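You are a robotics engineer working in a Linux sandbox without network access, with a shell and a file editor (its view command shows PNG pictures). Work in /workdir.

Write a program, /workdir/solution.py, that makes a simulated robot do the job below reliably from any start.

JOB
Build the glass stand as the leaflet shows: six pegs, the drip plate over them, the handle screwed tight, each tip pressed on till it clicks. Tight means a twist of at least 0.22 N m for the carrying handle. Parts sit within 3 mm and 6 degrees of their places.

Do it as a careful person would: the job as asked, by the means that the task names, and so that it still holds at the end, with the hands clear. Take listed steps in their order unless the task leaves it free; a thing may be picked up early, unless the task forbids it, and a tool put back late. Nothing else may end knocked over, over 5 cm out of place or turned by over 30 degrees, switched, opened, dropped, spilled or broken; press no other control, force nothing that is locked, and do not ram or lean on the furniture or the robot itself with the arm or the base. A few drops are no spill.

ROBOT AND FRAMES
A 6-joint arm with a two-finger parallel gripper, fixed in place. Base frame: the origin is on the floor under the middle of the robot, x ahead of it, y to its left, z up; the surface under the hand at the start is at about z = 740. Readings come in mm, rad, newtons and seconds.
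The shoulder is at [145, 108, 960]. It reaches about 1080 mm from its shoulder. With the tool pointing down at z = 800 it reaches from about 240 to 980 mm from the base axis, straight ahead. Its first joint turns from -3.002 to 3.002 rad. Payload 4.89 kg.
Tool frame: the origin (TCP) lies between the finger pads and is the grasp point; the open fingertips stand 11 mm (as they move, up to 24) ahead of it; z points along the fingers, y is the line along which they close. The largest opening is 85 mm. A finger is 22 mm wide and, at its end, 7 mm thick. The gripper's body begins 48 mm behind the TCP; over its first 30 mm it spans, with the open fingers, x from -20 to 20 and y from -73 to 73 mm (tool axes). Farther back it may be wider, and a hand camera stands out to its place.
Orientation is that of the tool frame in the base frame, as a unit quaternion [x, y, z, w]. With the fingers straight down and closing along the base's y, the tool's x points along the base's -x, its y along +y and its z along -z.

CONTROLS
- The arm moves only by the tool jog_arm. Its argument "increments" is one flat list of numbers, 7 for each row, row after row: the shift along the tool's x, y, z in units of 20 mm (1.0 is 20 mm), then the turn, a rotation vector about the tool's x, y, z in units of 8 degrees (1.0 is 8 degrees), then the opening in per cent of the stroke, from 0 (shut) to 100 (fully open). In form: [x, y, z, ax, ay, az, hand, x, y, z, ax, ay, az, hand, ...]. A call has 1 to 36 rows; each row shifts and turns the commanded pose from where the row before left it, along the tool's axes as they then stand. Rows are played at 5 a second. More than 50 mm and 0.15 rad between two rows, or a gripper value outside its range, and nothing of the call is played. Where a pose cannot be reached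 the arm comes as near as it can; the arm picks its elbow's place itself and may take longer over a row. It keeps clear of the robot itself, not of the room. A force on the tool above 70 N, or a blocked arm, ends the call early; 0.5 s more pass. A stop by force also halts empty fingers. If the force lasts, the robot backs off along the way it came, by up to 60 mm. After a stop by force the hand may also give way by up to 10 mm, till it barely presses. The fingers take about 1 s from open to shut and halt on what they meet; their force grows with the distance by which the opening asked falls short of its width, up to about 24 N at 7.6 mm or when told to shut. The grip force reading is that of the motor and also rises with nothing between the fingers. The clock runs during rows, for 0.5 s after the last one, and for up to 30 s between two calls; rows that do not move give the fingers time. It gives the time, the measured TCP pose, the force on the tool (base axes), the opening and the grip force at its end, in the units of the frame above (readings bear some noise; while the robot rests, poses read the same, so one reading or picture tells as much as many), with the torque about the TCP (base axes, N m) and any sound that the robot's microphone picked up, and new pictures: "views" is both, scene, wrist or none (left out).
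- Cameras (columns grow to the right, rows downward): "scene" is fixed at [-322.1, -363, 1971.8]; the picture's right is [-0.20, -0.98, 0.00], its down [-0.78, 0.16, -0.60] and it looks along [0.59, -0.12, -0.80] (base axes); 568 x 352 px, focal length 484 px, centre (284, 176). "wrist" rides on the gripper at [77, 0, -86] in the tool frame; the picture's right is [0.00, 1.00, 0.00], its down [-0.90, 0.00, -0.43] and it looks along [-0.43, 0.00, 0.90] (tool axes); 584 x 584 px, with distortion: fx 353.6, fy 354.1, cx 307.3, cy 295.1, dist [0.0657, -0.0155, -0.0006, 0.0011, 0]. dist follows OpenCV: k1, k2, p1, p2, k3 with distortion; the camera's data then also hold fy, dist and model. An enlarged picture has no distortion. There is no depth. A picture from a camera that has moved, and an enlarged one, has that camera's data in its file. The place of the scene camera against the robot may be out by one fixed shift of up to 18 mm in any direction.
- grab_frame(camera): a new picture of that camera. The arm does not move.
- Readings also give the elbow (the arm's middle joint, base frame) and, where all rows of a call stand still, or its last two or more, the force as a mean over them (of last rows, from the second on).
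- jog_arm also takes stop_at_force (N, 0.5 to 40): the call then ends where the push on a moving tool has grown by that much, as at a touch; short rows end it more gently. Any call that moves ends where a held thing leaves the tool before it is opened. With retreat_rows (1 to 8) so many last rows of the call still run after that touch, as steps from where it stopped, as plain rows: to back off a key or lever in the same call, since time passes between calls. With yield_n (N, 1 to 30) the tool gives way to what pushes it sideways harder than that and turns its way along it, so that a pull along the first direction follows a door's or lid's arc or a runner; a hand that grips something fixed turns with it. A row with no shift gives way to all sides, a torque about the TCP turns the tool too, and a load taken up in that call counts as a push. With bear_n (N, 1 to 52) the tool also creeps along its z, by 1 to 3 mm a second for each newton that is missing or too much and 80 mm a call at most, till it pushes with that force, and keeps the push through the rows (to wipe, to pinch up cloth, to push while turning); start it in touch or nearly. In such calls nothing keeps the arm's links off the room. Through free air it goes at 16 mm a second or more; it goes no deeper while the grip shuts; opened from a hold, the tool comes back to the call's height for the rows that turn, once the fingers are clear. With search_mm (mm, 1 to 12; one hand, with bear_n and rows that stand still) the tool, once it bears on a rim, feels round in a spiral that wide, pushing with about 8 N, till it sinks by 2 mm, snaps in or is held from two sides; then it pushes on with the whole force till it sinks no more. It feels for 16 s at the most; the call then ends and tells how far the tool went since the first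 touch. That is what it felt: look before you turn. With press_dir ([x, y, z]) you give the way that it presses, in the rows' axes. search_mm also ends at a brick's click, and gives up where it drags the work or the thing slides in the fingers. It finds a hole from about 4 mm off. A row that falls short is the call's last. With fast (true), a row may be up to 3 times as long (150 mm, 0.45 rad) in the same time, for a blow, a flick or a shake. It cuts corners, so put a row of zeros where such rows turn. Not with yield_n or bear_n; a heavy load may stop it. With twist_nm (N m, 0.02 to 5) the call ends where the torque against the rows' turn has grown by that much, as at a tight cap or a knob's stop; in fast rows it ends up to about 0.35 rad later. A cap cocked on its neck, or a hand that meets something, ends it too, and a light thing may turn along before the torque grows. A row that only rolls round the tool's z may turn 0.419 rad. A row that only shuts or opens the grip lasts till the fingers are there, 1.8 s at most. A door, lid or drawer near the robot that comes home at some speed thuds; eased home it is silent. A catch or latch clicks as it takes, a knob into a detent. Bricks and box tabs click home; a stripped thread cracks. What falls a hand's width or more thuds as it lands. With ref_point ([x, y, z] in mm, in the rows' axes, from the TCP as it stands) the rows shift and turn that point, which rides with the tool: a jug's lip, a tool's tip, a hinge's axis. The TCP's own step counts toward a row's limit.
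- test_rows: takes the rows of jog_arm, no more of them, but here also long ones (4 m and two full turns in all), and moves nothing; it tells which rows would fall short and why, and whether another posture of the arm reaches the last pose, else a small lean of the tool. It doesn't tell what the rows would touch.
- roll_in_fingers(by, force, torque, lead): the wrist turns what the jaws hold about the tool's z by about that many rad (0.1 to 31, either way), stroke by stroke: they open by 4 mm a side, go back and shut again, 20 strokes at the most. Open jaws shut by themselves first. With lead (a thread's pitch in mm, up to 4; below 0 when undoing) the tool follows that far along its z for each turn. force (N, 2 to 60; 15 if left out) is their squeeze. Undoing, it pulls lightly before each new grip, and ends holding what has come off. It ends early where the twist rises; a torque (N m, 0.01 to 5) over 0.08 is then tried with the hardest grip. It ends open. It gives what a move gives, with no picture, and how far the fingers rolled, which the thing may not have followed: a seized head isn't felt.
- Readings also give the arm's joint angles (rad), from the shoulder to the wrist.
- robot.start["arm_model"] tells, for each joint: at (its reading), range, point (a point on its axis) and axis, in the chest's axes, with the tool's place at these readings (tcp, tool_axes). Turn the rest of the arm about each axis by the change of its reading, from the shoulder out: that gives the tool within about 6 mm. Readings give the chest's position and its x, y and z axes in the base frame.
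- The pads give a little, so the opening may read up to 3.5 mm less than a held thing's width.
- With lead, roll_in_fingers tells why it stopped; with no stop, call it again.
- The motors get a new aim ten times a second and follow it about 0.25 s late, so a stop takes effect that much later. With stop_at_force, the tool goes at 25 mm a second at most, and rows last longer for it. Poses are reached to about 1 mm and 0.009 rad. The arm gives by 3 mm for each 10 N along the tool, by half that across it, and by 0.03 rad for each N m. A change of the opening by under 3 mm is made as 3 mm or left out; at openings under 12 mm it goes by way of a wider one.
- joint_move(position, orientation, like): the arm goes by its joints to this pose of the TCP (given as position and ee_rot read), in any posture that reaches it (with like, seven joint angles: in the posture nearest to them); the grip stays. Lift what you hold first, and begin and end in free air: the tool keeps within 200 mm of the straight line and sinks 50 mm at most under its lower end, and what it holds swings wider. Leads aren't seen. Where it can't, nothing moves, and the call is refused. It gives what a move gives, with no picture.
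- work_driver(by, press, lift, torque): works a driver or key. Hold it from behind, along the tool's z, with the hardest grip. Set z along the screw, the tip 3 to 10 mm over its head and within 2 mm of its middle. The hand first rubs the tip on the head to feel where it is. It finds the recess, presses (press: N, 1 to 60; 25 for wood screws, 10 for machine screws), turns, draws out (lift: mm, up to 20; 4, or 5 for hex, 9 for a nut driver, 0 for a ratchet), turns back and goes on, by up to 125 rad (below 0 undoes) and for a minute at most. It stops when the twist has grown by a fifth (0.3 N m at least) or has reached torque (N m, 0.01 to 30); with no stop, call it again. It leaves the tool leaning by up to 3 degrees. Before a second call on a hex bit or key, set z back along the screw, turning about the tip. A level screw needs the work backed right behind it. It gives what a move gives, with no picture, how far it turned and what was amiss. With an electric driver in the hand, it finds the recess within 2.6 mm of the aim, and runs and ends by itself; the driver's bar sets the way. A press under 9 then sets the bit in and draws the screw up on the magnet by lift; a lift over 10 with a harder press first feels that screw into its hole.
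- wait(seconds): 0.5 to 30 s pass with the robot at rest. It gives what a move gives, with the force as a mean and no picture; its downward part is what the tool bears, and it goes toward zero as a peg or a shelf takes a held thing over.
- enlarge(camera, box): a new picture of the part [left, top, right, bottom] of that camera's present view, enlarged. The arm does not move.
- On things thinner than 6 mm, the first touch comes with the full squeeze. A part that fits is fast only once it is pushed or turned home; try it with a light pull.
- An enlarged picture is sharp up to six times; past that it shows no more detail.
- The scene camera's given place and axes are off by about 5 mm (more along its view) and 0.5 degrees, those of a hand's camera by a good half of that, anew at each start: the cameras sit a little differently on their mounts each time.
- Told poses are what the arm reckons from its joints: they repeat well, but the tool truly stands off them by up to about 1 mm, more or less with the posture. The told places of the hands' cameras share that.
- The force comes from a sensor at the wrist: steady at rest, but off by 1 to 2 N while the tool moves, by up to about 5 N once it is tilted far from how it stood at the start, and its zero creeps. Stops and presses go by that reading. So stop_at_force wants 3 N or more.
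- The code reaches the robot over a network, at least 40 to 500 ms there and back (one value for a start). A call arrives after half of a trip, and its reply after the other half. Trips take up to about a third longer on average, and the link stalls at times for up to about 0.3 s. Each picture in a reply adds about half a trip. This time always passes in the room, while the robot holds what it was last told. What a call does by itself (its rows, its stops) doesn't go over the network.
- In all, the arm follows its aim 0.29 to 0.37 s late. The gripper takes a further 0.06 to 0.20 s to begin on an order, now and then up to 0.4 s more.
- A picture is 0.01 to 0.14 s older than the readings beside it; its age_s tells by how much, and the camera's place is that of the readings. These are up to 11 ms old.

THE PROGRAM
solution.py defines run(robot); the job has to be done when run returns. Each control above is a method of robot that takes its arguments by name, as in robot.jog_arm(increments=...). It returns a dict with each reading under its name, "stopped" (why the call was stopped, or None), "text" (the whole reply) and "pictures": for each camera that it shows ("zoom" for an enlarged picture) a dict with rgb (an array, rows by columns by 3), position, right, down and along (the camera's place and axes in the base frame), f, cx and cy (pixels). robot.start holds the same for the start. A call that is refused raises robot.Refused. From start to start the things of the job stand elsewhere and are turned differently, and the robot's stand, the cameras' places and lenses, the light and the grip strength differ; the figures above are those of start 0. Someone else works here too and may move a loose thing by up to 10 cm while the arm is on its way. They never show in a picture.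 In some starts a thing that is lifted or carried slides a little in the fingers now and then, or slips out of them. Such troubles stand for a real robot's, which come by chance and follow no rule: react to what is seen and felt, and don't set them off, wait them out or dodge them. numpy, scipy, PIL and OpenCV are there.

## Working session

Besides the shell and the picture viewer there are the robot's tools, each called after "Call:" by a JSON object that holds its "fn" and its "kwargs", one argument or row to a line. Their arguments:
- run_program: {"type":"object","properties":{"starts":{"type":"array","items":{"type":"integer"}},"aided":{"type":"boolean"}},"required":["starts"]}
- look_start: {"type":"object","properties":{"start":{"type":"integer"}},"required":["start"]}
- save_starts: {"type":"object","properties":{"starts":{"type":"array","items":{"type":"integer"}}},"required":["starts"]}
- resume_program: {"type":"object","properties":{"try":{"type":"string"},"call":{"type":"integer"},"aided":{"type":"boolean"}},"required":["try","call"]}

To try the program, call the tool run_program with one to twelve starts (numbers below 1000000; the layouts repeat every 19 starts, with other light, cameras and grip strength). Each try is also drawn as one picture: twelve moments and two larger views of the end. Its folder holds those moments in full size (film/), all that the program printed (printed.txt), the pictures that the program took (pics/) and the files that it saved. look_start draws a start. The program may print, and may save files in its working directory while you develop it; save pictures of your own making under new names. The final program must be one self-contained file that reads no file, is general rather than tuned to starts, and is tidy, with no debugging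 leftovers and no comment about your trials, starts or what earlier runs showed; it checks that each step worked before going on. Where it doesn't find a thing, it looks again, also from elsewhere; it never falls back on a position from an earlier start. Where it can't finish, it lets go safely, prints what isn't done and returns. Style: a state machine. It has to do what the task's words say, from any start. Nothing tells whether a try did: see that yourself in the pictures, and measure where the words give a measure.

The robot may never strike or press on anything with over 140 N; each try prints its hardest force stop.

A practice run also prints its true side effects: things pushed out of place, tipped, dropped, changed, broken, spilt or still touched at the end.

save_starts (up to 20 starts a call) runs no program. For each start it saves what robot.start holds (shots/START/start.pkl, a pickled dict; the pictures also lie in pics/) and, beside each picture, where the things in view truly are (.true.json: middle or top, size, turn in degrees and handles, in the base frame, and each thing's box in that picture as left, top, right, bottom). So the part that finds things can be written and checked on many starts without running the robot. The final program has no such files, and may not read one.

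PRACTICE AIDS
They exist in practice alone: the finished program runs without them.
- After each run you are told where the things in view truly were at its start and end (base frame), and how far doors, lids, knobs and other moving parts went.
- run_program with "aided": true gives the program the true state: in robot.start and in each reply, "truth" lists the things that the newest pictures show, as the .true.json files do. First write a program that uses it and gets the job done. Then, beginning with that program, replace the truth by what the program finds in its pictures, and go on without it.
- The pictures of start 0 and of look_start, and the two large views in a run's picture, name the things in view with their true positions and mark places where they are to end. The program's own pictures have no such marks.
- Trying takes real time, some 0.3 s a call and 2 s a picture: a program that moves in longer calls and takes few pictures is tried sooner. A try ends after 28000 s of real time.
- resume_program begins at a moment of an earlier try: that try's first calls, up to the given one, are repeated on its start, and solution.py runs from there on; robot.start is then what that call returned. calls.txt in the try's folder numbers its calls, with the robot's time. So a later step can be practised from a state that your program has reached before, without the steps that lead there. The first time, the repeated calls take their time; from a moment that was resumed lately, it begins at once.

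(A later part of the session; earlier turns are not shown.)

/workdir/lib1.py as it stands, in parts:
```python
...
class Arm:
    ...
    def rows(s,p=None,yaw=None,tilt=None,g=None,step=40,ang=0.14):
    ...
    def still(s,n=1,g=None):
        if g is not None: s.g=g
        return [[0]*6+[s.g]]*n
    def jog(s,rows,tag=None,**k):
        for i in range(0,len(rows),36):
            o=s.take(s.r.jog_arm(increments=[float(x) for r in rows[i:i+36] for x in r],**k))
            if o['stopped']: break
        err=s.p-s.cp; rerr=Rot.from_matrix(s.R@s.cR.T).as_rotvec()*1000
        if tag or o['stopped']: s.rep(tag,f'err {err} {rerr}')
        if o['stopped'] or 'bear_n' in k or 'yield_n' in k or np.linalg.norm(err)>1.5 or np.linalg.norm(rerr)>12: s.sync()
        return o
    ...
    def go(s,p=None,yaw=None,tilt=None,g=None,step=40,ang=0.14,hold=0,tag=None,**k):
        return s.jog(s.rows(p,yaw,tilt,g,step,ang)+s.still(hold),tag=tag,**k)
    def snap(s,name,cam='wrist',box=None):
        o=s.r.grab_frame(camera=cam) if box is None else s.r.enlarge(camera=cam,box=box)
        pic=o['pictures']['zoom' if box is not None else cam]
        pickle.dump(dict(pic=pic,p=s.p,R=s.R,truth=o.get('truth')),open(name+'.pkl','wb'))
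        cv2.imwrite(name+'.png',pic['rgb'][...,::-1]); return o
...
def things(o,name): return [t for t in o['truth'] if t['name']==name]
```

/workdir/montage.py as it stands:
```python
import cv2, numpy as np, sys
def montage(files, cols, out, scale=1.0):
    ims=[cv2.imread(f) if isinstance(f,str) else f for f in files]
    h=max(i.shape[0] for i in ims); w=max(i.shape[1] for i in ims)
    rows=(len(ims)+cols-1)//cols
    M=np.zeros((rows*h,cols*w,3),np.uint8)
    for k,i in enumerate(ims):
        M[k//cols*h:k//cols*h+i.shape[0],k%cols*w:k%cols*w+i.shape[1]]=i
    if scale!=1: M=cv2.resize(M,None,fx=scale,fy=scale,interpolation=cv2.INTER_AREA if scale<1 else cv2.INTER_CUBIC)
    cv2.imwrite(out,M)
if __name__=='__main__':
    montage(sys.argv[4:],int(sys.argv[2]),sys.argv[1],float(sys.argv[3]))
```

Call:
{"fn": "resume_program", "kwargs": {
  "try": "runs/008_start2",
  "call": 162,
  "aided": true
}}

```text
start 2: the program ran to its end; ended at 466 s after 99 calls; force stops 0; side effects: gr handle is still touched; picture: runs/009_start2/film.png
truly, at the start (base frame, mm): chrome peg middle [434.0, -624.0, 813.0], turned -135.0 degrees; chrome peg middle [398.0, -660.0, 813.0], turned -135.0 degrees; chrome peg middle [363.0, -695.0, 813.0], turned -135.0 degrees; chrome peg middle [469.0, -660.0, 813.0], turned -135.0 degrees; chrome peg middle [434.0, -695.0, 813.0], turned -135.0 degrees; chrome peg middle [398.0, -730.0, 813.0], turned -135.0 degrees; drip plate middle [748.0, -276.0, 752.0], turned 139.0 degrees; carrying handle middle [457.0, -274.0, 752.0], turned -133.0 degrees; peg tip middle [425.0, -350.0, 750.0], turned -82.0 degrees; peg tip middle [296.0, -515.0, 750.0], turned -138.0 degrees; peg tip middle [302.0, -575.0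, 750.0], turned 94.0 degrees; peg tip middle [353.0, -530.0, 750.0], turned 85.0 degrees; peg tip middle [424.0, -546.0, 750.0], turned -119.0 degrees; peg tip middle [265.0, -658.0, 750.0], turned -173.0 degrees
truly, at the end (base frame, mm): chrome peg middle [501.0, -529.0, 813.0], turned -121.0 degrees; chrome peg middle [587.0, -552.0, 813.0], turned -121.0 degrees; chrome peg middle [651.0, -489.0, 813.0], turned -123.0 degrees; chrome peg middle [628.0, -402.0, 813.0], turned -122.0 degrees; chrome peg middle [541.0, -378.0, 813.0], turned -135.0 degrees; chrome peg middle [477.0, -442.0, 813.0], turned -119.0 degrees; drip plate middle [564.0, -466.0, 778.0], turned 165.0 degrees; carrying handle middle [564.0, -465.0, 865.0], turned 149.0 degrees; peg tip middle [425.0, -350.0, 750.0], turned -82.0 degrees; peg tip middle [477.0, -442.0, 878.0], turned -138.0 degrees; peg tip middle [501.0, -529.0, 878.0], turned 95.0 degrees; peg tip middle [587.0, -552.0, 878.0], turned 85.0 degrees; peg tip middle [424.0, -546.0, 750.0], turned -119.0 degrees; peg tip middle [265.0, -658.0, 750.0], turned -173.0 degrees; glass stand base middle [564.0, -465.0, 771.0], turned -135.0 degrees; leaflet middle [726.0, -707.0, 873.0], turned -145.0 degrees
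0, 0.44] w 35.9 gf 40.4 err [-0.2  0.4  0.4] [  0.67  -3.3  -43.07] | mean force: [-0.49, 0.65, 3.06]
[450.3] tighten: p [ 564.1 -464.8  932.4] F [-0.6, 0.9, 2.5] T [-0.12, -0.07, 0.55] w 35.9 gf 39.5 err [0.  0.1 0. ] [ -0.     0.13 -57.26] | mean force: [-0.65, 0.98, 2.9]
[451.6] tighten: p [ 564.1 -464.9  932.3] F [-0.3, 0.8, 3.0] T [-0.2, -0.02, 0.6] w 35.7 gf 39.8 err [ 0.  -0.1 -0.1] [  0.     0.13 -58.13] | mean force: [-0.46, 0.73, 3.21]
[452.9] tighten: p [ 564.1 -464.8  932.3] F [-0.6, 1.0, 0.7] T [-0.15, -0.02, 0.48] w 35.7 gf 39.5 err [0.  0.1 0. ] [ -0.87   2.84 -65.28] | mean force: [-0.57, 0.6, 0.97]
[454.2] tighten: p [ 564.2 -464.8  932.3] F [-1.1, 0.4, 0.8] T [-0.08, -0.13, 0.41] w 35.3 gf 40.1 err [0.1 0.  0. ] [ -1.04  -1.63 -61.04] | mean force: [-0.99, 0.39, 0.86]
[455.6] tighten: p [ 564.2 -464.8  932.3] F [-0.9, 0.2, 0.4] T [-0.08, -0.07, 0.32] w 34.9 gf 40.2 err [0. 0. 0.] [ -0.02   0.09 -62.78] | mean force: [-0.82, 0.34, 0.38]
[456.9] tighten: p [ 564.2 -464.8  932.3] F [-0.5, -0.5, 0.3] T [0.03, 0.0, 0.62] w 34.9 gf 39.6 err [0. 0. 0.] [ -0.02   0.07 -52.14] | mean force: [-0.26, -0.46, 0.85]
[458.2] tighten: p [ 564.3 -464.8  932.3] F [-0.5, -0.8, 0.6] T [0.06, -0.03, 0.71] w 34.9 gf 39.8 err [0.1 0.  0. ] [ -0.01   0.07 -51.6 ] | mean force: [-0.49, -0.68, 0.61]
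[459.5] tighten: p [ 564.3 -464.8  932.3] F [-0.5, 0.2, 0.4] T [-0.05, -0.03, 0.81] w 34.9 gf 39.4 err [0. 0. 0.] [ -0.01   0.08 -60.  ] | mean force: [-0.49, 0.08, 0.5]
[460.9] tighten: p [ 564.3 -464.8  932.3] F [-0.5, -0.5, 1.0] T [0.05, 0.03, 0.87] w 35.3 gf 40.4 err [0. 0. 0.] [ -0.01   0.08 -55.61] | mean force: [-0.66, -0.34, 0.77]
[462.2] tighten: p [ 564.4 -464.8  932.3] F [0.0, 0.0, 0.4] T [-0.07, -0.02, 0.87] w 35.3 gf 39.8 err [0.1 0.  0. ] [ -0.01   0.09 -65.31] | mean force: [-0.18, 0.03, 0.43]
[463.5] tighten: p [ 564.4 -464.8  932.2] F [-0.5, 0.4, 0.8] T [-0.06, -0.04, 0.76] w 35.7 gf 40.0 err [ 0.   0.  -0.1] [ -0.01   0.09 -60.96] | mean force: [-0.63, 0.23, 0.78]
[464.9] tighten: p [ 564.4 -464.7  932.2] F [-0.4, 0.5, 0.6] T [-0.06, -0.04, 0.69] w 35.7 gf 39.9 err [0.  0.1 0. ] [ -0.     0.09 -60.83] | mean force: [-0.26, 0.11, 0.46]
[466.2] tighten: p [ 564.5 -464.7  932.2] F [-0.4, -0.2, 0.0] T [0.05, 0.01, 0.61] w 35.7 gf 39.8 err [0.1 0.  0. ] [  1.43  -1.31 -62.23] | mean force: [-0.57, -0.03, 0.05]
[{'name': 'carrying handle', 'centre': [564.0, -465.0, 865.0], 'size': [36.0, 36.0, 151.0], 'yaw': 149.0, 'tilt': 0, 'foot_top_z': [790.0, 941.0]}]
```

```bash
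cd /workdir/runs/009_start2; cat printed.txt | cut -c1-250; python3 ../../montage.py ../../m2.png 4 0.8 t830_1.png tat1.png tover1.png ttouch1.png tpush1.png tdone1.png tdone3.png z.png
```

```text
[347.6] at: p [ 295.8 -514.1  767.2] F [-0.7, 1.1, 0.1] T [-0.14, -0.1, 0.01] w 46.4 gf 0.1 err [-0.2  0.9  0.2] [ 3.38  2.93 -3.11] | 
[349.3] grip: p [ 295.8 -514.1  767.4] F [-0.7, 1.2, 0.0] T [-0.15, -0.09, 0.01] w 21.2 gf 40.5 err [-0.2  0.9  0.4] [ 3.38  2.93 -3.11] | mean force: [-0.6, 1.06, 0.17]
[353.4] over: p [ 478.  -441.3  919.8] F [-0.1, 0.5, 0.5] T [-0.08, 0.0, 0.0] w 23.1 gf 40.6 err [ 0.63  0.71 -0.2 ] [ 3.38  2.93 -3.11] | 
[356.5] touch: p [ 476.9 -441.4  902.7] F [-1.5, 0.3, 1.6] T [-0.04, -0.13, 0.01] w 24.8 gf 40.1 err [-0.47  0.61 22.7 ] [ 3.38  2.93 -3.11] | stopped in row 12: the force on the tool changed by as much as was asked; the commanded pose now lies on th
{'name': 'peg tip', 'centre': [478.0, -442.0, 886.0], 'size': [25.0, 25.0, 21.0], 'yaw': -138.0, 'tilt': 0, 'foot_top_z': [876.0, 897.0]}
[358.0] push: p [ 476.8 -441.5  902.3] F [-1.5, 0.6, 4.0] T [-0.05, -0.11, 0.01] w 24.8 gf 39.8 err [-0.1 -0.1  1.1] [ 0.22 -0.22 -0.  ] | mean force: [-1.57, 0.36, 4.19]
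[359.3] push: p [ 477.3 -441.8  901.6] F [-1.6, 0.3, 5.2] T [0.08, -0.03, 0.0] w 24.8 gf 40.2 err [ 0.4 -0.4  1.9] [ 0.22 -0.22 -0.  ] | mean force: [-2.05, 0.42, 5.36]
[360.6] push: p [ 477.1 -441.7  900.5] F [-1.5, 0.5, 6.6] T [0.02, -0.07, 0.02] w 24.8 gf 40.2 err [-0.2  0.1  0.4] [ 0.22 -0.22 -0.  ] | mean force: [-1.58, 0.62, 6.31]
[361.9] push: p [ 476.9 -441.8  899.8] F [-1.4, 1.0, 8.5] T [-0.03, -0.06, 0.02] w 24.8 gf 39.6 err [-0.4  0.   1.2] [ 0.22 -0.22 -0.  ] | mean force: [-1.37, 0.99, 8.64]
[363.2] push: p [ 477.2 -441.7  899.3] F [-1.4, 1.1, 10.9] T [-0.03, -0.06, 0.01] w 24.8 gf 39.7 err [-0.1  0.1  2.2] [-2.4 -1.3  0. ] | mean force: [-1.38, 1.15, 10.66]
[364.6] push: p [ 477.2 -441.9  899. ] F [-1.3, 1.1, 11.8] T [-0.01, -0.04, 0.01] w 24.8 gf 40.0 err [ 0.  -0.2  1.2] [-0.54  0.55  0.  ] | mean force: [-1.4, 1.19, 11.7]
[365.9] push: p [ 477.4 -441.7  894.5] F [-1.9, 1.0, 7.7] T [-0.1, -0.1, -0.02] w 24.8 gf 39.7 err [ 0.2  0.  -1.8] [0.23 2.39 0.  ] | mean force: [-1.82, 0.69, 7.71] ; heard: snap
[367.2] push: p [ 477.4 -441.9  894.5] F [-1.9, 1.5, 9.9] T [-0.1, -0.11, -0.01] w 24.8 gf 40.2 err [ 0.  -0.2  1.5] [-1.85 -0.76 -0.  ] | mean force: [-1.78, 1.51, 9.9]
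[368.6] push: p [ 477.5 -442.2  894.4] F [-1.8, 1.7, 11.9] T [-0.09, -0.11, -0.01] w 24.8 gf 40.0 err [ 0.1 -0.3  1.4] [-0.54  0.55  0.  ] | mean force: [-1.73, 1.7, 12.0]
[369.9] push: p [ 477.9 -442.   894.3] F [-2.5, 1.8, 16.4] T [-0.13, -0.06, 0.0] w 24.8 gf 40.0 err [ 0.5 -0.1  2.8] [-2.39  1.31  0.  ] | mean force: [-2.6, 1.75, 16.11]
{'name': 'peg tip', 'centre': [478.0, -442.0, 878.0], 'size': [25.0, 25.0, 21.0], 'yaw': -138.0, 'tilt': 1, 'foot_top_z': [867.0, 889.0]}
[371.4] pull: p [ 477.7 -442.2  894.3] F [-2.1, 1.3, 9.5] T [-0.1, -0.09, -0.01] w 24.8 gf 40.1 err [-0.2 -0.2 -3. ] [ 4.78 -3.07 -0.  ] | mean force: [-2.22, 1.71, 10.5]
[372.7] pull: p [ 477.6 -441.9  894.4] F [-1.6, 1.3, 5.9] T [-0.06, -0.1, -0.01] w 24.8 gf 39.9 err [-0.1  0.3 -1.9] [-6.1  -1.94  0.01] | mean force: [-1.71, 1.59, 6.21]
[374.4] open: p [ 477.4 -441.7  894.4] F [-0.7, 0.6, 1.1] T [-0.09, -0.11, -0.01] w 46.8 gf 0.1 err [-0.2  0.2  0. ] [ 0.77  1.85 -0.  ] | mean force: [-0.83, 0.76, 0.95]
{'name': 'peg tip', 'centre': [477.0, -442.0, 878.0], 'size': [25.0, 25.0, 21.0], 'yaw': -138.0, 'tilt': 1, 'foot_top_z': [867.0, 889.0]}
[381.8] at: p [ 301.8 -574.7  767.4] F [-0.5, 0.2, 0.6] T [-0.01, -0.06, 0.02] w 46.8 gf 0.1 err [-0.2  0.3  0.4] [-0.32  4.46 -0.49] | 
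[383.7] grip: p [ 301.8 -574.7  767.5] F [-0.2, 0.5, 0.4] T [-0.04, -0.01, 0.01] w 20.8 gf 39.9 err [-0.2  0.3  0.5] [-0.32  4.46 -0.49] | mean force: [-0.18, 0.31, 0.57]
[388.0] over: p [ 502.3 -529.5  919.7] F [-0.5, 0.2, 0.2] T [-0.02, -0.05, 0.01] w 22.9 gf 40.6 err [ 0.14 -0.56 -0.3 ] [-0.32  4.46 -0.49] | 
[390.7] touch: p [ 501.2 -528.9  904.4] F [-2.2, 1.4, 1.2] T [-0.06, -0.09, 0.01] w 24.8 gf 39.5 err [-0.96  0.04 24.4 ] [ 0.45  6.31 -0.49] | stopped in row 10: the force on the tool changed by as much as was asked; the commanded pose now lies on th
{'name': 'peg tip', 'centre': [502.0, -529.0, 888.0], 'size': [25.0, 25.0, 21.0], 'yaw': 94.0, 'tilt': 1, 'foot_top_z': [877.0, 899.0]}
[392.2] push: p [ 501.6 -528.9  903.3] F [-2.5, 0.5, 2.0] T [0.0, -0.07, 0.0] w 24.8 gf 39.8 err [0.4 0.  0.4] [ 4.46 -0.13 -0.02] | mean force: [-2.43, 0.49, 2.11]
[393.5] push: p [ 501.6 -529.1  902.5] F [-1.9, -0.1, 2.9] T [0.07, -0.06, 0.0] w 24.8 gf 40.2 err [ 0.4 -0.2  1.1] [ 4.46 -0.13 -0.02] | mean force: [-1.94, 0.05, 2.86]
[394.8] push: p [ 501.5 -529.3  901.8] F [-2.5, 0.8, 4.6] T [0.03, -0.06, 0.01] w 24.8 gf 40.3 err [ 0.3 -0.4  1.9] [ 4.46 -0.13 -0.02] | mean force: [-2.7, 0.69, 4.1]
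[396.2] push: p [ 501.4 -529.3  900.7] F [-2.0, 1.6, 4.4] T [-0.1, -0.05, 0.01] w 24.8 gf 39.6 err [-0.1  0.   0.4] [ 2.29 -2.3  -0.  ] | mean force: [-2.11, 1.47, 4.51]
[397.5] push: p [ 501.8 -529.6  900. ] F [-2.7, 2.3, 6.9] T [-0.1, -0.1, 0.01] w 24.8 gf 39.8 err [ 0.3 -0.3  1.2] [ 2.29 -2.3  -0.  ] | mean force: [-2.72, 2.2, 6.82]
[398.8] push: p [ 501.7 -529.6  899.3] F [-2.5, 2.5, 8.8] T [-0.11, -0.1, 0.01] w 24.8 gf 40.2 err [ 0.2 -0.3  2. ] [ 2.29 -2.3  -0.  ] | mean force: [-2.4, 2.4, 8.69]
[400.1] push: p [ 501.8 -529.5  898.8] F [-2.0, 2.6, 10.7] T [-0.05, -0.06, 0.01] w 24.8 gf 39.5 err [0.1 0.1 1. ] [-8.47 -2.16  0.03] | mean force: [-1.96, 2.64, 10.55]
[401.5] push: p [ 502.1 -529.6  898.4] F [-2.2, 2.8, 12.6] T [-0.08, -0.07, 0.01] w 24.8 gf 39.7 err [0.4 0.  2.1] [-8.47 -2.16  0.03] | mean force: [-2.07, 2.79, 12.24]
[402.8] push: p [ 501.9 -529.7  894.6] F [-1.9, 1.2, 7.9] T [0.06, -0.03, 0.02] w 24.8 gf 39.8 err [-0.2 -0.1 -2.3] [ 4.24  0.09 -0.  ] | mean force: [-1.73, 1.59, 7.42] ; heard: snap
[404.1] push: p [ 502.  -529.9  894.6] F [-1.7, 1.4, 9.7] T [0.04, -0.02, 0.03] w 24.8 gf 39.8 err [ 0.1 -0.2  1.5] [ 1.3  -3.92 -0.  ] | mean force: [-1.76, 1.47, 9.64]
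{'name': 'peg tip', 'centre': [503.0, -530.0, 878.0], 'size': [25.0, 25.0, 21.0], 'yaw': 95.0, 'tilt': 3, 'foot_top_z': [867.0, 890.0]}
[405.5] pull: p [ 502.1 -529.2  894.5] F [-2.1, 1.4, 3.9] T [-0.02, -0.07, 0.02] w 24.8 gf 39.5 err [ 0.1  0.7 -3.1] [-7.4  -0.63 -2.61] | mean force: [-2.17, 1.23, 4.13]
[406.9] pull: p [ 501.8 -529.2  894.6] F [-1.7, 0.2, -0.3] T [-0.02, -0.07, 0.0] w 24.8 gf 40.0 err [-0.3  0.  -1.9] [6.63 1.39 2.63] | mean force: [-1.87, 0.67, -0.02]
[408.2] open: p [ 501.8 -529.2  894.6] F [-0.8, 0.2, -0.4] T [-0.02, -0.1, 0.0] w 46.8 gf 0.0 err [0. 0. 0.] [0. 0. 0.] | mean force: [-0.97, 0.19, -0.45]
{'name': 'peg tip', 'centre': [501.0, -529.0, 878.0], 'size': [25.0, 25.0, 21.0], 'yaw': 95.0, 'tilt': 3, 'foot_top_z': [867.0, 890.0]}
[415.0] at: p [ 352.5 -530.2  768.1] F [-0.8, -0.2, 0.2] T [0.01, -0.12, 0.02] w 46.8 gf 0.1 err [-0.5 -0.2  1.1] [-2.93  3.38 -0.49] | 
[416.6] grip: p [ 352.5 -530.2  768.2] F [-0.8, -0.4, 0.3] T [0.04, -0.11, 0.03] w 20.8 gf 39.9 err [-0.5 -0.2  1.2] [-2.93  3.38 -0.49] | mean force: [-0.79, 0.03, 0.3]
[421.0] over: p [ 587.4 -550.   919.8] F [0.1, 0.3, -0.3] T [-0.03, 0.04, 0.03] w 23.1 gf 40.5 err [-0.19 -0.27 -0.2 ] [-0.32  4.46 -2.34] | 
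[423.7] touch: p [ 587.1 -550.9  905.1] F [-0.4, -0.2, 0.3] T [-0.17, -0.05, 0.0] w 24.8 gf 39.9 err [-0.49 -1.17 25.1 ] [-1.08  2.61 -2.34] | stopped in row 10: the force on the tool changed by as much as was asked; the commanded pose now lies on th
{'name': 'peg tip', 'centre': [588.0, -551.0, 888.0], 'size': [25.0, 25.0, 21.0], 'yaw': 85.0, 'tilt': 0, 'foot_top_z': [877.0, 898.0]}
[425.1] push: p [ 587.5 -550.2  904.8] F [-1.2, -1.2, 1.9] T [-0.17, -0.09, 0.0] w 24.8 gf 39.4 err [0.4 0.7 1.2] [-2.92  4.46  0.  ] | mean force: [-1.07, -0.92, 1.76]
[426.5] push: p [ 587.4 -550.3  903.8] F [-1.0, -1.2, 3.2] T [-0.11, -0.08, 0.0] w 24.8 gf 39.2 err [0.3 0.6 1.7] [-2.92  4.46  0.  ] | mean force: [-0.93, -1.09, 3.09]
[427.8] push: p [ 587.5 -550.3  902.8] F [-1.5, -1.5, 4.3] T [-0.14, -0.04, 0.01] w 24.8 gf 40.1 err [0.1 0.  0.5] [ 1.85  1.4  -0.01] | mean force: [-1.11, -1.01, 4.21]
[429.1] push: p [ 587.4 -550.5  901.8] F [-1.1, -1.6, 4.7] T [-0.05, -0.02, 0.01] w 24.8 gf 39.7 err [ 0.  -0.2  1. ] [ 1.08 -0.44 -0.01] | mean force: [-1.14, -1.4, 4.63]
[430.4] push: p [ 587.6 -550.1  900.8] F [-1.5, -2.1, 7.0] T [-0.05, -0.01, 0.01] w 24.8 gf 40.0 err [0.2 0.2 1.5] [-0.76  0.32 -0.  ] | mean force: [-1.4, -1.98, 6.85]
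[431.9] push: p [ 587.7 -550.2  900.5] F [-1.6, -1.6, 8.4] T [-0.05, 0.0, 0.01] w 24.8 gf 39.9 err [ 0.1 -0.1  1.2] [-0.54  0.54  0.  ] | mean force: [-1.44, -1.5, 8.01]
[433.2] push: p [ 587.7 -550.9  900.1] F [-1.6, -1.4, 10.2] T [-0.04, 0.05, 0.01] w 24.8 gf 40.2 err [ 0.1 -0.8  2.3] [-0.54  0.54  0.  ] | mean force: [-1.64, -1.12, 10.43]
[434.6] push: p [ 587.8 -550.9  899.9] F [-2.1, -1.3, 11.6] T [-0.07, 0.03, 0.01] w 24.8 gf 40.3 err [0.1 0.  1.3] [-0.54  0.54  0.  ] | mean force: [-2.04, -1.34, 11.64]
[435.9] push: p [ 587.9 -550.5  895.5] F [-2.0, -1.4, 7.2] T [-0.08, 0.06, 0.02] w 24.8 gf 40.1 err [ 0.2  0.4 -1.6] [-0.54  0.54  0.  ] | mean force: [-2.08, -1.44, 7.68] ; heard: snap
[437.2] push: p [ 588.  -550.5  895.5] F [-2.2, -1.4, 9.4] T [-0.06, 0.05, 0.02] w 24.8 gf 39.8 err [0.1 0.  1.5] [-0.54  0.54  0.  ] | mean force: [-2.28, -1.22, 9.17]
{'name': 'peg tip', 'centre': [588.0, -551.0, 878.0], 'size': [25.0, 25.0, 21.0], 'yaw': 85.0, 'tilt': 0, 'foot_top_z': [868.0, 889.0]}
[438.7] pull: p [ 588.  -550.4  895.5] F [-1.8, -1.6, 3.7] T [-0.13, 0.03, 0.02] w 24.8 gf 40.0 err [ 0.   0.1 -3. ] [ 2.07  1.62 -0.  ] | mean force: [-1.93, -1.68, 4.11]
[440.0] pull: p [ 587.7 -550.6  895.5] F [-1.1, -1.0, 0.6] T [-0.08, 0.03, 0.03] w 24.8 gf 40.3 err [-0.3 -0.2 -2. ] [ 2.07 -0.98 -0.77] | mean force: [-1.14, -1.13, 1.0]
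[441.3] open: p [ 588.  -549.8  895.5] F [-0.3, 0.3, 0.2] T [-0.06, -0.04, 0.0] w 46.8 gf 0.1 err [0.3 0.8 0. ] [-3.08 -7.39  0.75] | mean force: [-0.55, -0.15, 0.26]
{'name': 'peg tip', 'centre': [587.0, -552.0, 878.0], 'size': [25.0, 25.0, 21.0], 'yaw': 85.0, 'tilt': 1, 'foot_top_z': [868.0, 889.0]}
[447.6] grip: p [ 564.  -464.9  932.4] F [-0.5, 0.6, 0.8] T [-0.11, -0.06, 0.0] w 35.9 gf 39.0 err [-0.3  0.4  0.4] [-1.09 -2.61  2.62] | mean force: [-0.44, 0.53, 0.56]
[448.9] tighten: p [ 564.1 -464.9  932.4] F [-0.4, 0.8, 3.3] T [-0.13, 0.0, 0.44] w 35.9 gf 40.4 err [-0.2  0.4  0.4] [  0.67  -3.3  -43.07] | mean force: [-0.49, 0.65, 3.06]
[450.3] tighten: p [ 564.1 -464.8  932.4] F [-0.6, 0.9, 2.5] T [-0.12, -0.07, 0.55] w 35.9 gf 39.5 err [0.  0.1 0. ] [ -0.     0.13 -57.26] | mean force: [-0.65, 0.98, 2.9]
[451.6] tighten: p [ 564.1 -464.9  932.3] F [-0.3, 0.8, 3.0] T [-0.2, -0.02, 0.6] w 35.7 gf 39.8 err [ 0.  -0.1 -0.1] [  0.     0.13 -58.13] | mean force: [-0.46, 0.73, 3.21]
[452.9] tighten: p [ 564.1 -464.8  932.3] F [-0.6, 1.0, 0.7] T [-0.15, -0.02, 0.48] w 35.7 gf 39.5 err [0.  0.1 0. ] [ -0.87   2.84 -65.28] | mean force: [-0.57, 0.6, 0.97]
[454.2] tighten: p [ 564.2 -464.8  932.3] F [-1.1, 0.4, 0.8] T [-0.08, -0.13, 0.41] w 35.3 gf 40.1 err [0.1 0.  0. ] [ -1.04  -1.63 -61.04] | mean force: [-0.99, 0.39, 0.86]
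[455.6] tighten: p [ 564.2 -464.8  932.3] F [-0.9, 0.2, 0.4] T [-0.08, -0.07, 0.32] w 34.9 gf 40.2 err [0. 0. 0.] [ -0.02   0.09 -62.78] | mean force: [-0.82, 0.34, 0.38]
[456.9] tighten: p [ 564.2 -464.8  932.3] F [-0.5, -0.5, 0.3] T [0.03, 0.0, 0.62] w 34.9 gf 39.6 err [0. 0. 0.] [ -0.02   0.07 -52.14] | mean force: [-0.26, -0.46, 0.85]
[458.2] tighten: p [ 564.3 -464.8  932.3] F [-0.5, -0.8, 0.6] T [0.06, -0.03, 0.71] w 34.9 gf 39.8 err [0.1 0.  0. ] [ -0.01   0.07 -51.6 ] | mean force: [-0.49, -0.68, 0.61]
[459.5] tighten: p [ 564.3 -464.8  932.3] F [-0.5, 0.2, 0.4] T [-0.05, -0.03, 0.81] w 34.9 gf 39.4 err [0. 0. 0.] [ -0.01   0.08 -60.  ] | mean force: [-0.49, 0.08, 0.5]
[460.9] tighten: p [ 564.3 -464.8  932.3] F [-0.5, -0.5, 1.0] T [0.05, 0.03, 0.87] w 35.3 gf 40.4 err [0. 0. 0.] [ -0.01   0.08 -55.61] | mean force: [-0.66, -0.34, 0.77]
[462.2] tighten: p [ 564.4 -464.8  932.3] F [0.0, 0.0, 0.4] T [-0.07, -0.02, 0.87] w 35.3 gf 39.8 err [0.1 0.  0. ] [ -0.01   0.09 -65.31] | mean force: [-0.18, 0.03, 0.43]
[463.5] tighten: p [ 564.4 -464.8  932.2] F [-0.5, 0.4, 0.8] T [-0.06, -0.04, 0.76] w 35.7 gf 40.0 err [ 0.   0.  -0.1] [ -0.01   0.09 -60.96] | mean force: [-0.63, 0.23, 0.78]
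[464.9] tighten: p [ 564.4 -464.7  932.2] F [-0.4, 0.5, 0.6] T [-0.06, -0.04, 0.69] w 35.7 gf 39.9 err [0.  0.1 0. ] [ -0.     0.09 -60.83] | mean force: [-0.26, 0.11, 0.46]
[466.2] tighten: p [ 564.5 -464.7  932.2] F [-0.4, -0.2, 0.0] T [0.05, 0.01, 0.61] w 35.7 gf 39.8 err [0.1 0.  0. ] [  1.43  -1.31 -62.23] | mean force: [-0.57, -0.03, 0.05]
[{'name': 'carrying handle', 'centre': [564.0, -465.0, 865.0], 'size': [36.0, 36.0, 151.0], 'yaw': 149.0, 'tilt': 0, 'foot_top_z': [790.0, 941.0]}]
```

View /workdir/m2.png

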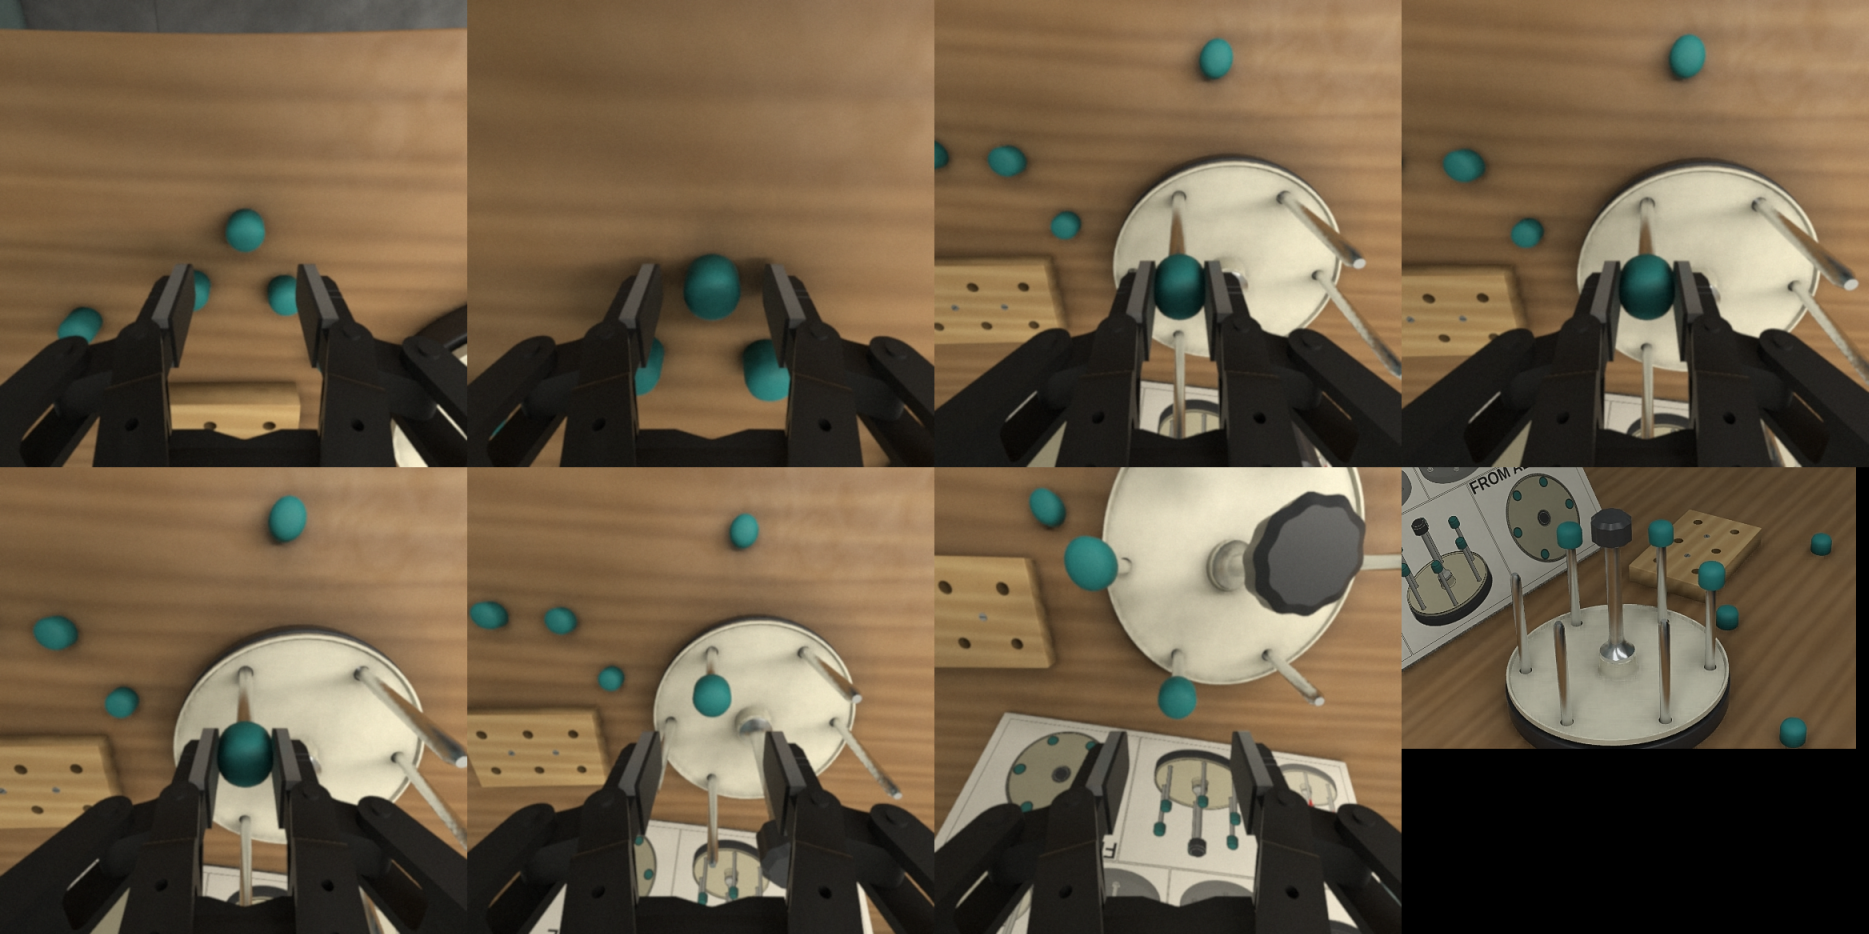

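```bash
cd /workdir; cat lib1.py > solution.py; cat >> solution.py <<'E'
def run(robot):
    a=Arm(robot)
    Z=lambda z:np.array([0,0,z])
    U=lambda t:np.array([math.cos(t),math.sin(t),0])
    pickle.dump(robot.start,open('start.pkl','wb'))
    xy=lambda t:np.array(t['centre'])*[1,1,0]
    pegs=[xy(t) for t in things(robot.start,'chrome peg')]
    B=pegs[0]+[131,159,0]; az=math.atan2(B[1],B[0])
    a.go(a.cp*[1,1,0]+Z(1100),step=48)
    for k,d in enumerate([0.75,0.35,-0.05,-0.45]):
        a.go(630*U(az+d)+Z(1100),az+d+math.pi/2,0,step=48,hold=1); o=a.snap(f'sur{k}')
    def view(name,P,yaw,z,back=0):
        a.jog(a.rows(a.cp*[1,1,0]+Z(max(a.cp[2],z,930)),step=48)+a.rows(P+U(yaw)*back+Z(max(z,930)),yaw,step=48)+a.rows(P+U(yaw)*back+Z(z),step=48)+a.still(1)); return a.snap(name)
    H=np.mean(pegs,0)
    view('hold0',H,az+math.pi/2,980,40); view('hold1',H,az,980,40)
    view('peg0',pegs[0],az,925,0)
    for k,(d,z,b) in enumerate([(-1.6,930,0),(0,900,0),(0,1000,70),(1.6,930,0)]): o=view(f'cal{k}',B,az+d,z,b)
    P=xy(things(o,'drip plate')[0]); o=view('plate',P,math.atan2(P[1],P[0]),900)
    t=things(o,'carrying handle')[0]; P=xy(t); z=900 if t['tilt']>45 else 1000
    view('han0',P,az,z); o=view('han1',P,az+1.5,z)
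    P=xy(min(things(o,'peg tip'),key=lambda t:np.linalg.norm(xy(t)[:2]))); view('tip',P,az,920)
E
```

```text
(no output)
```

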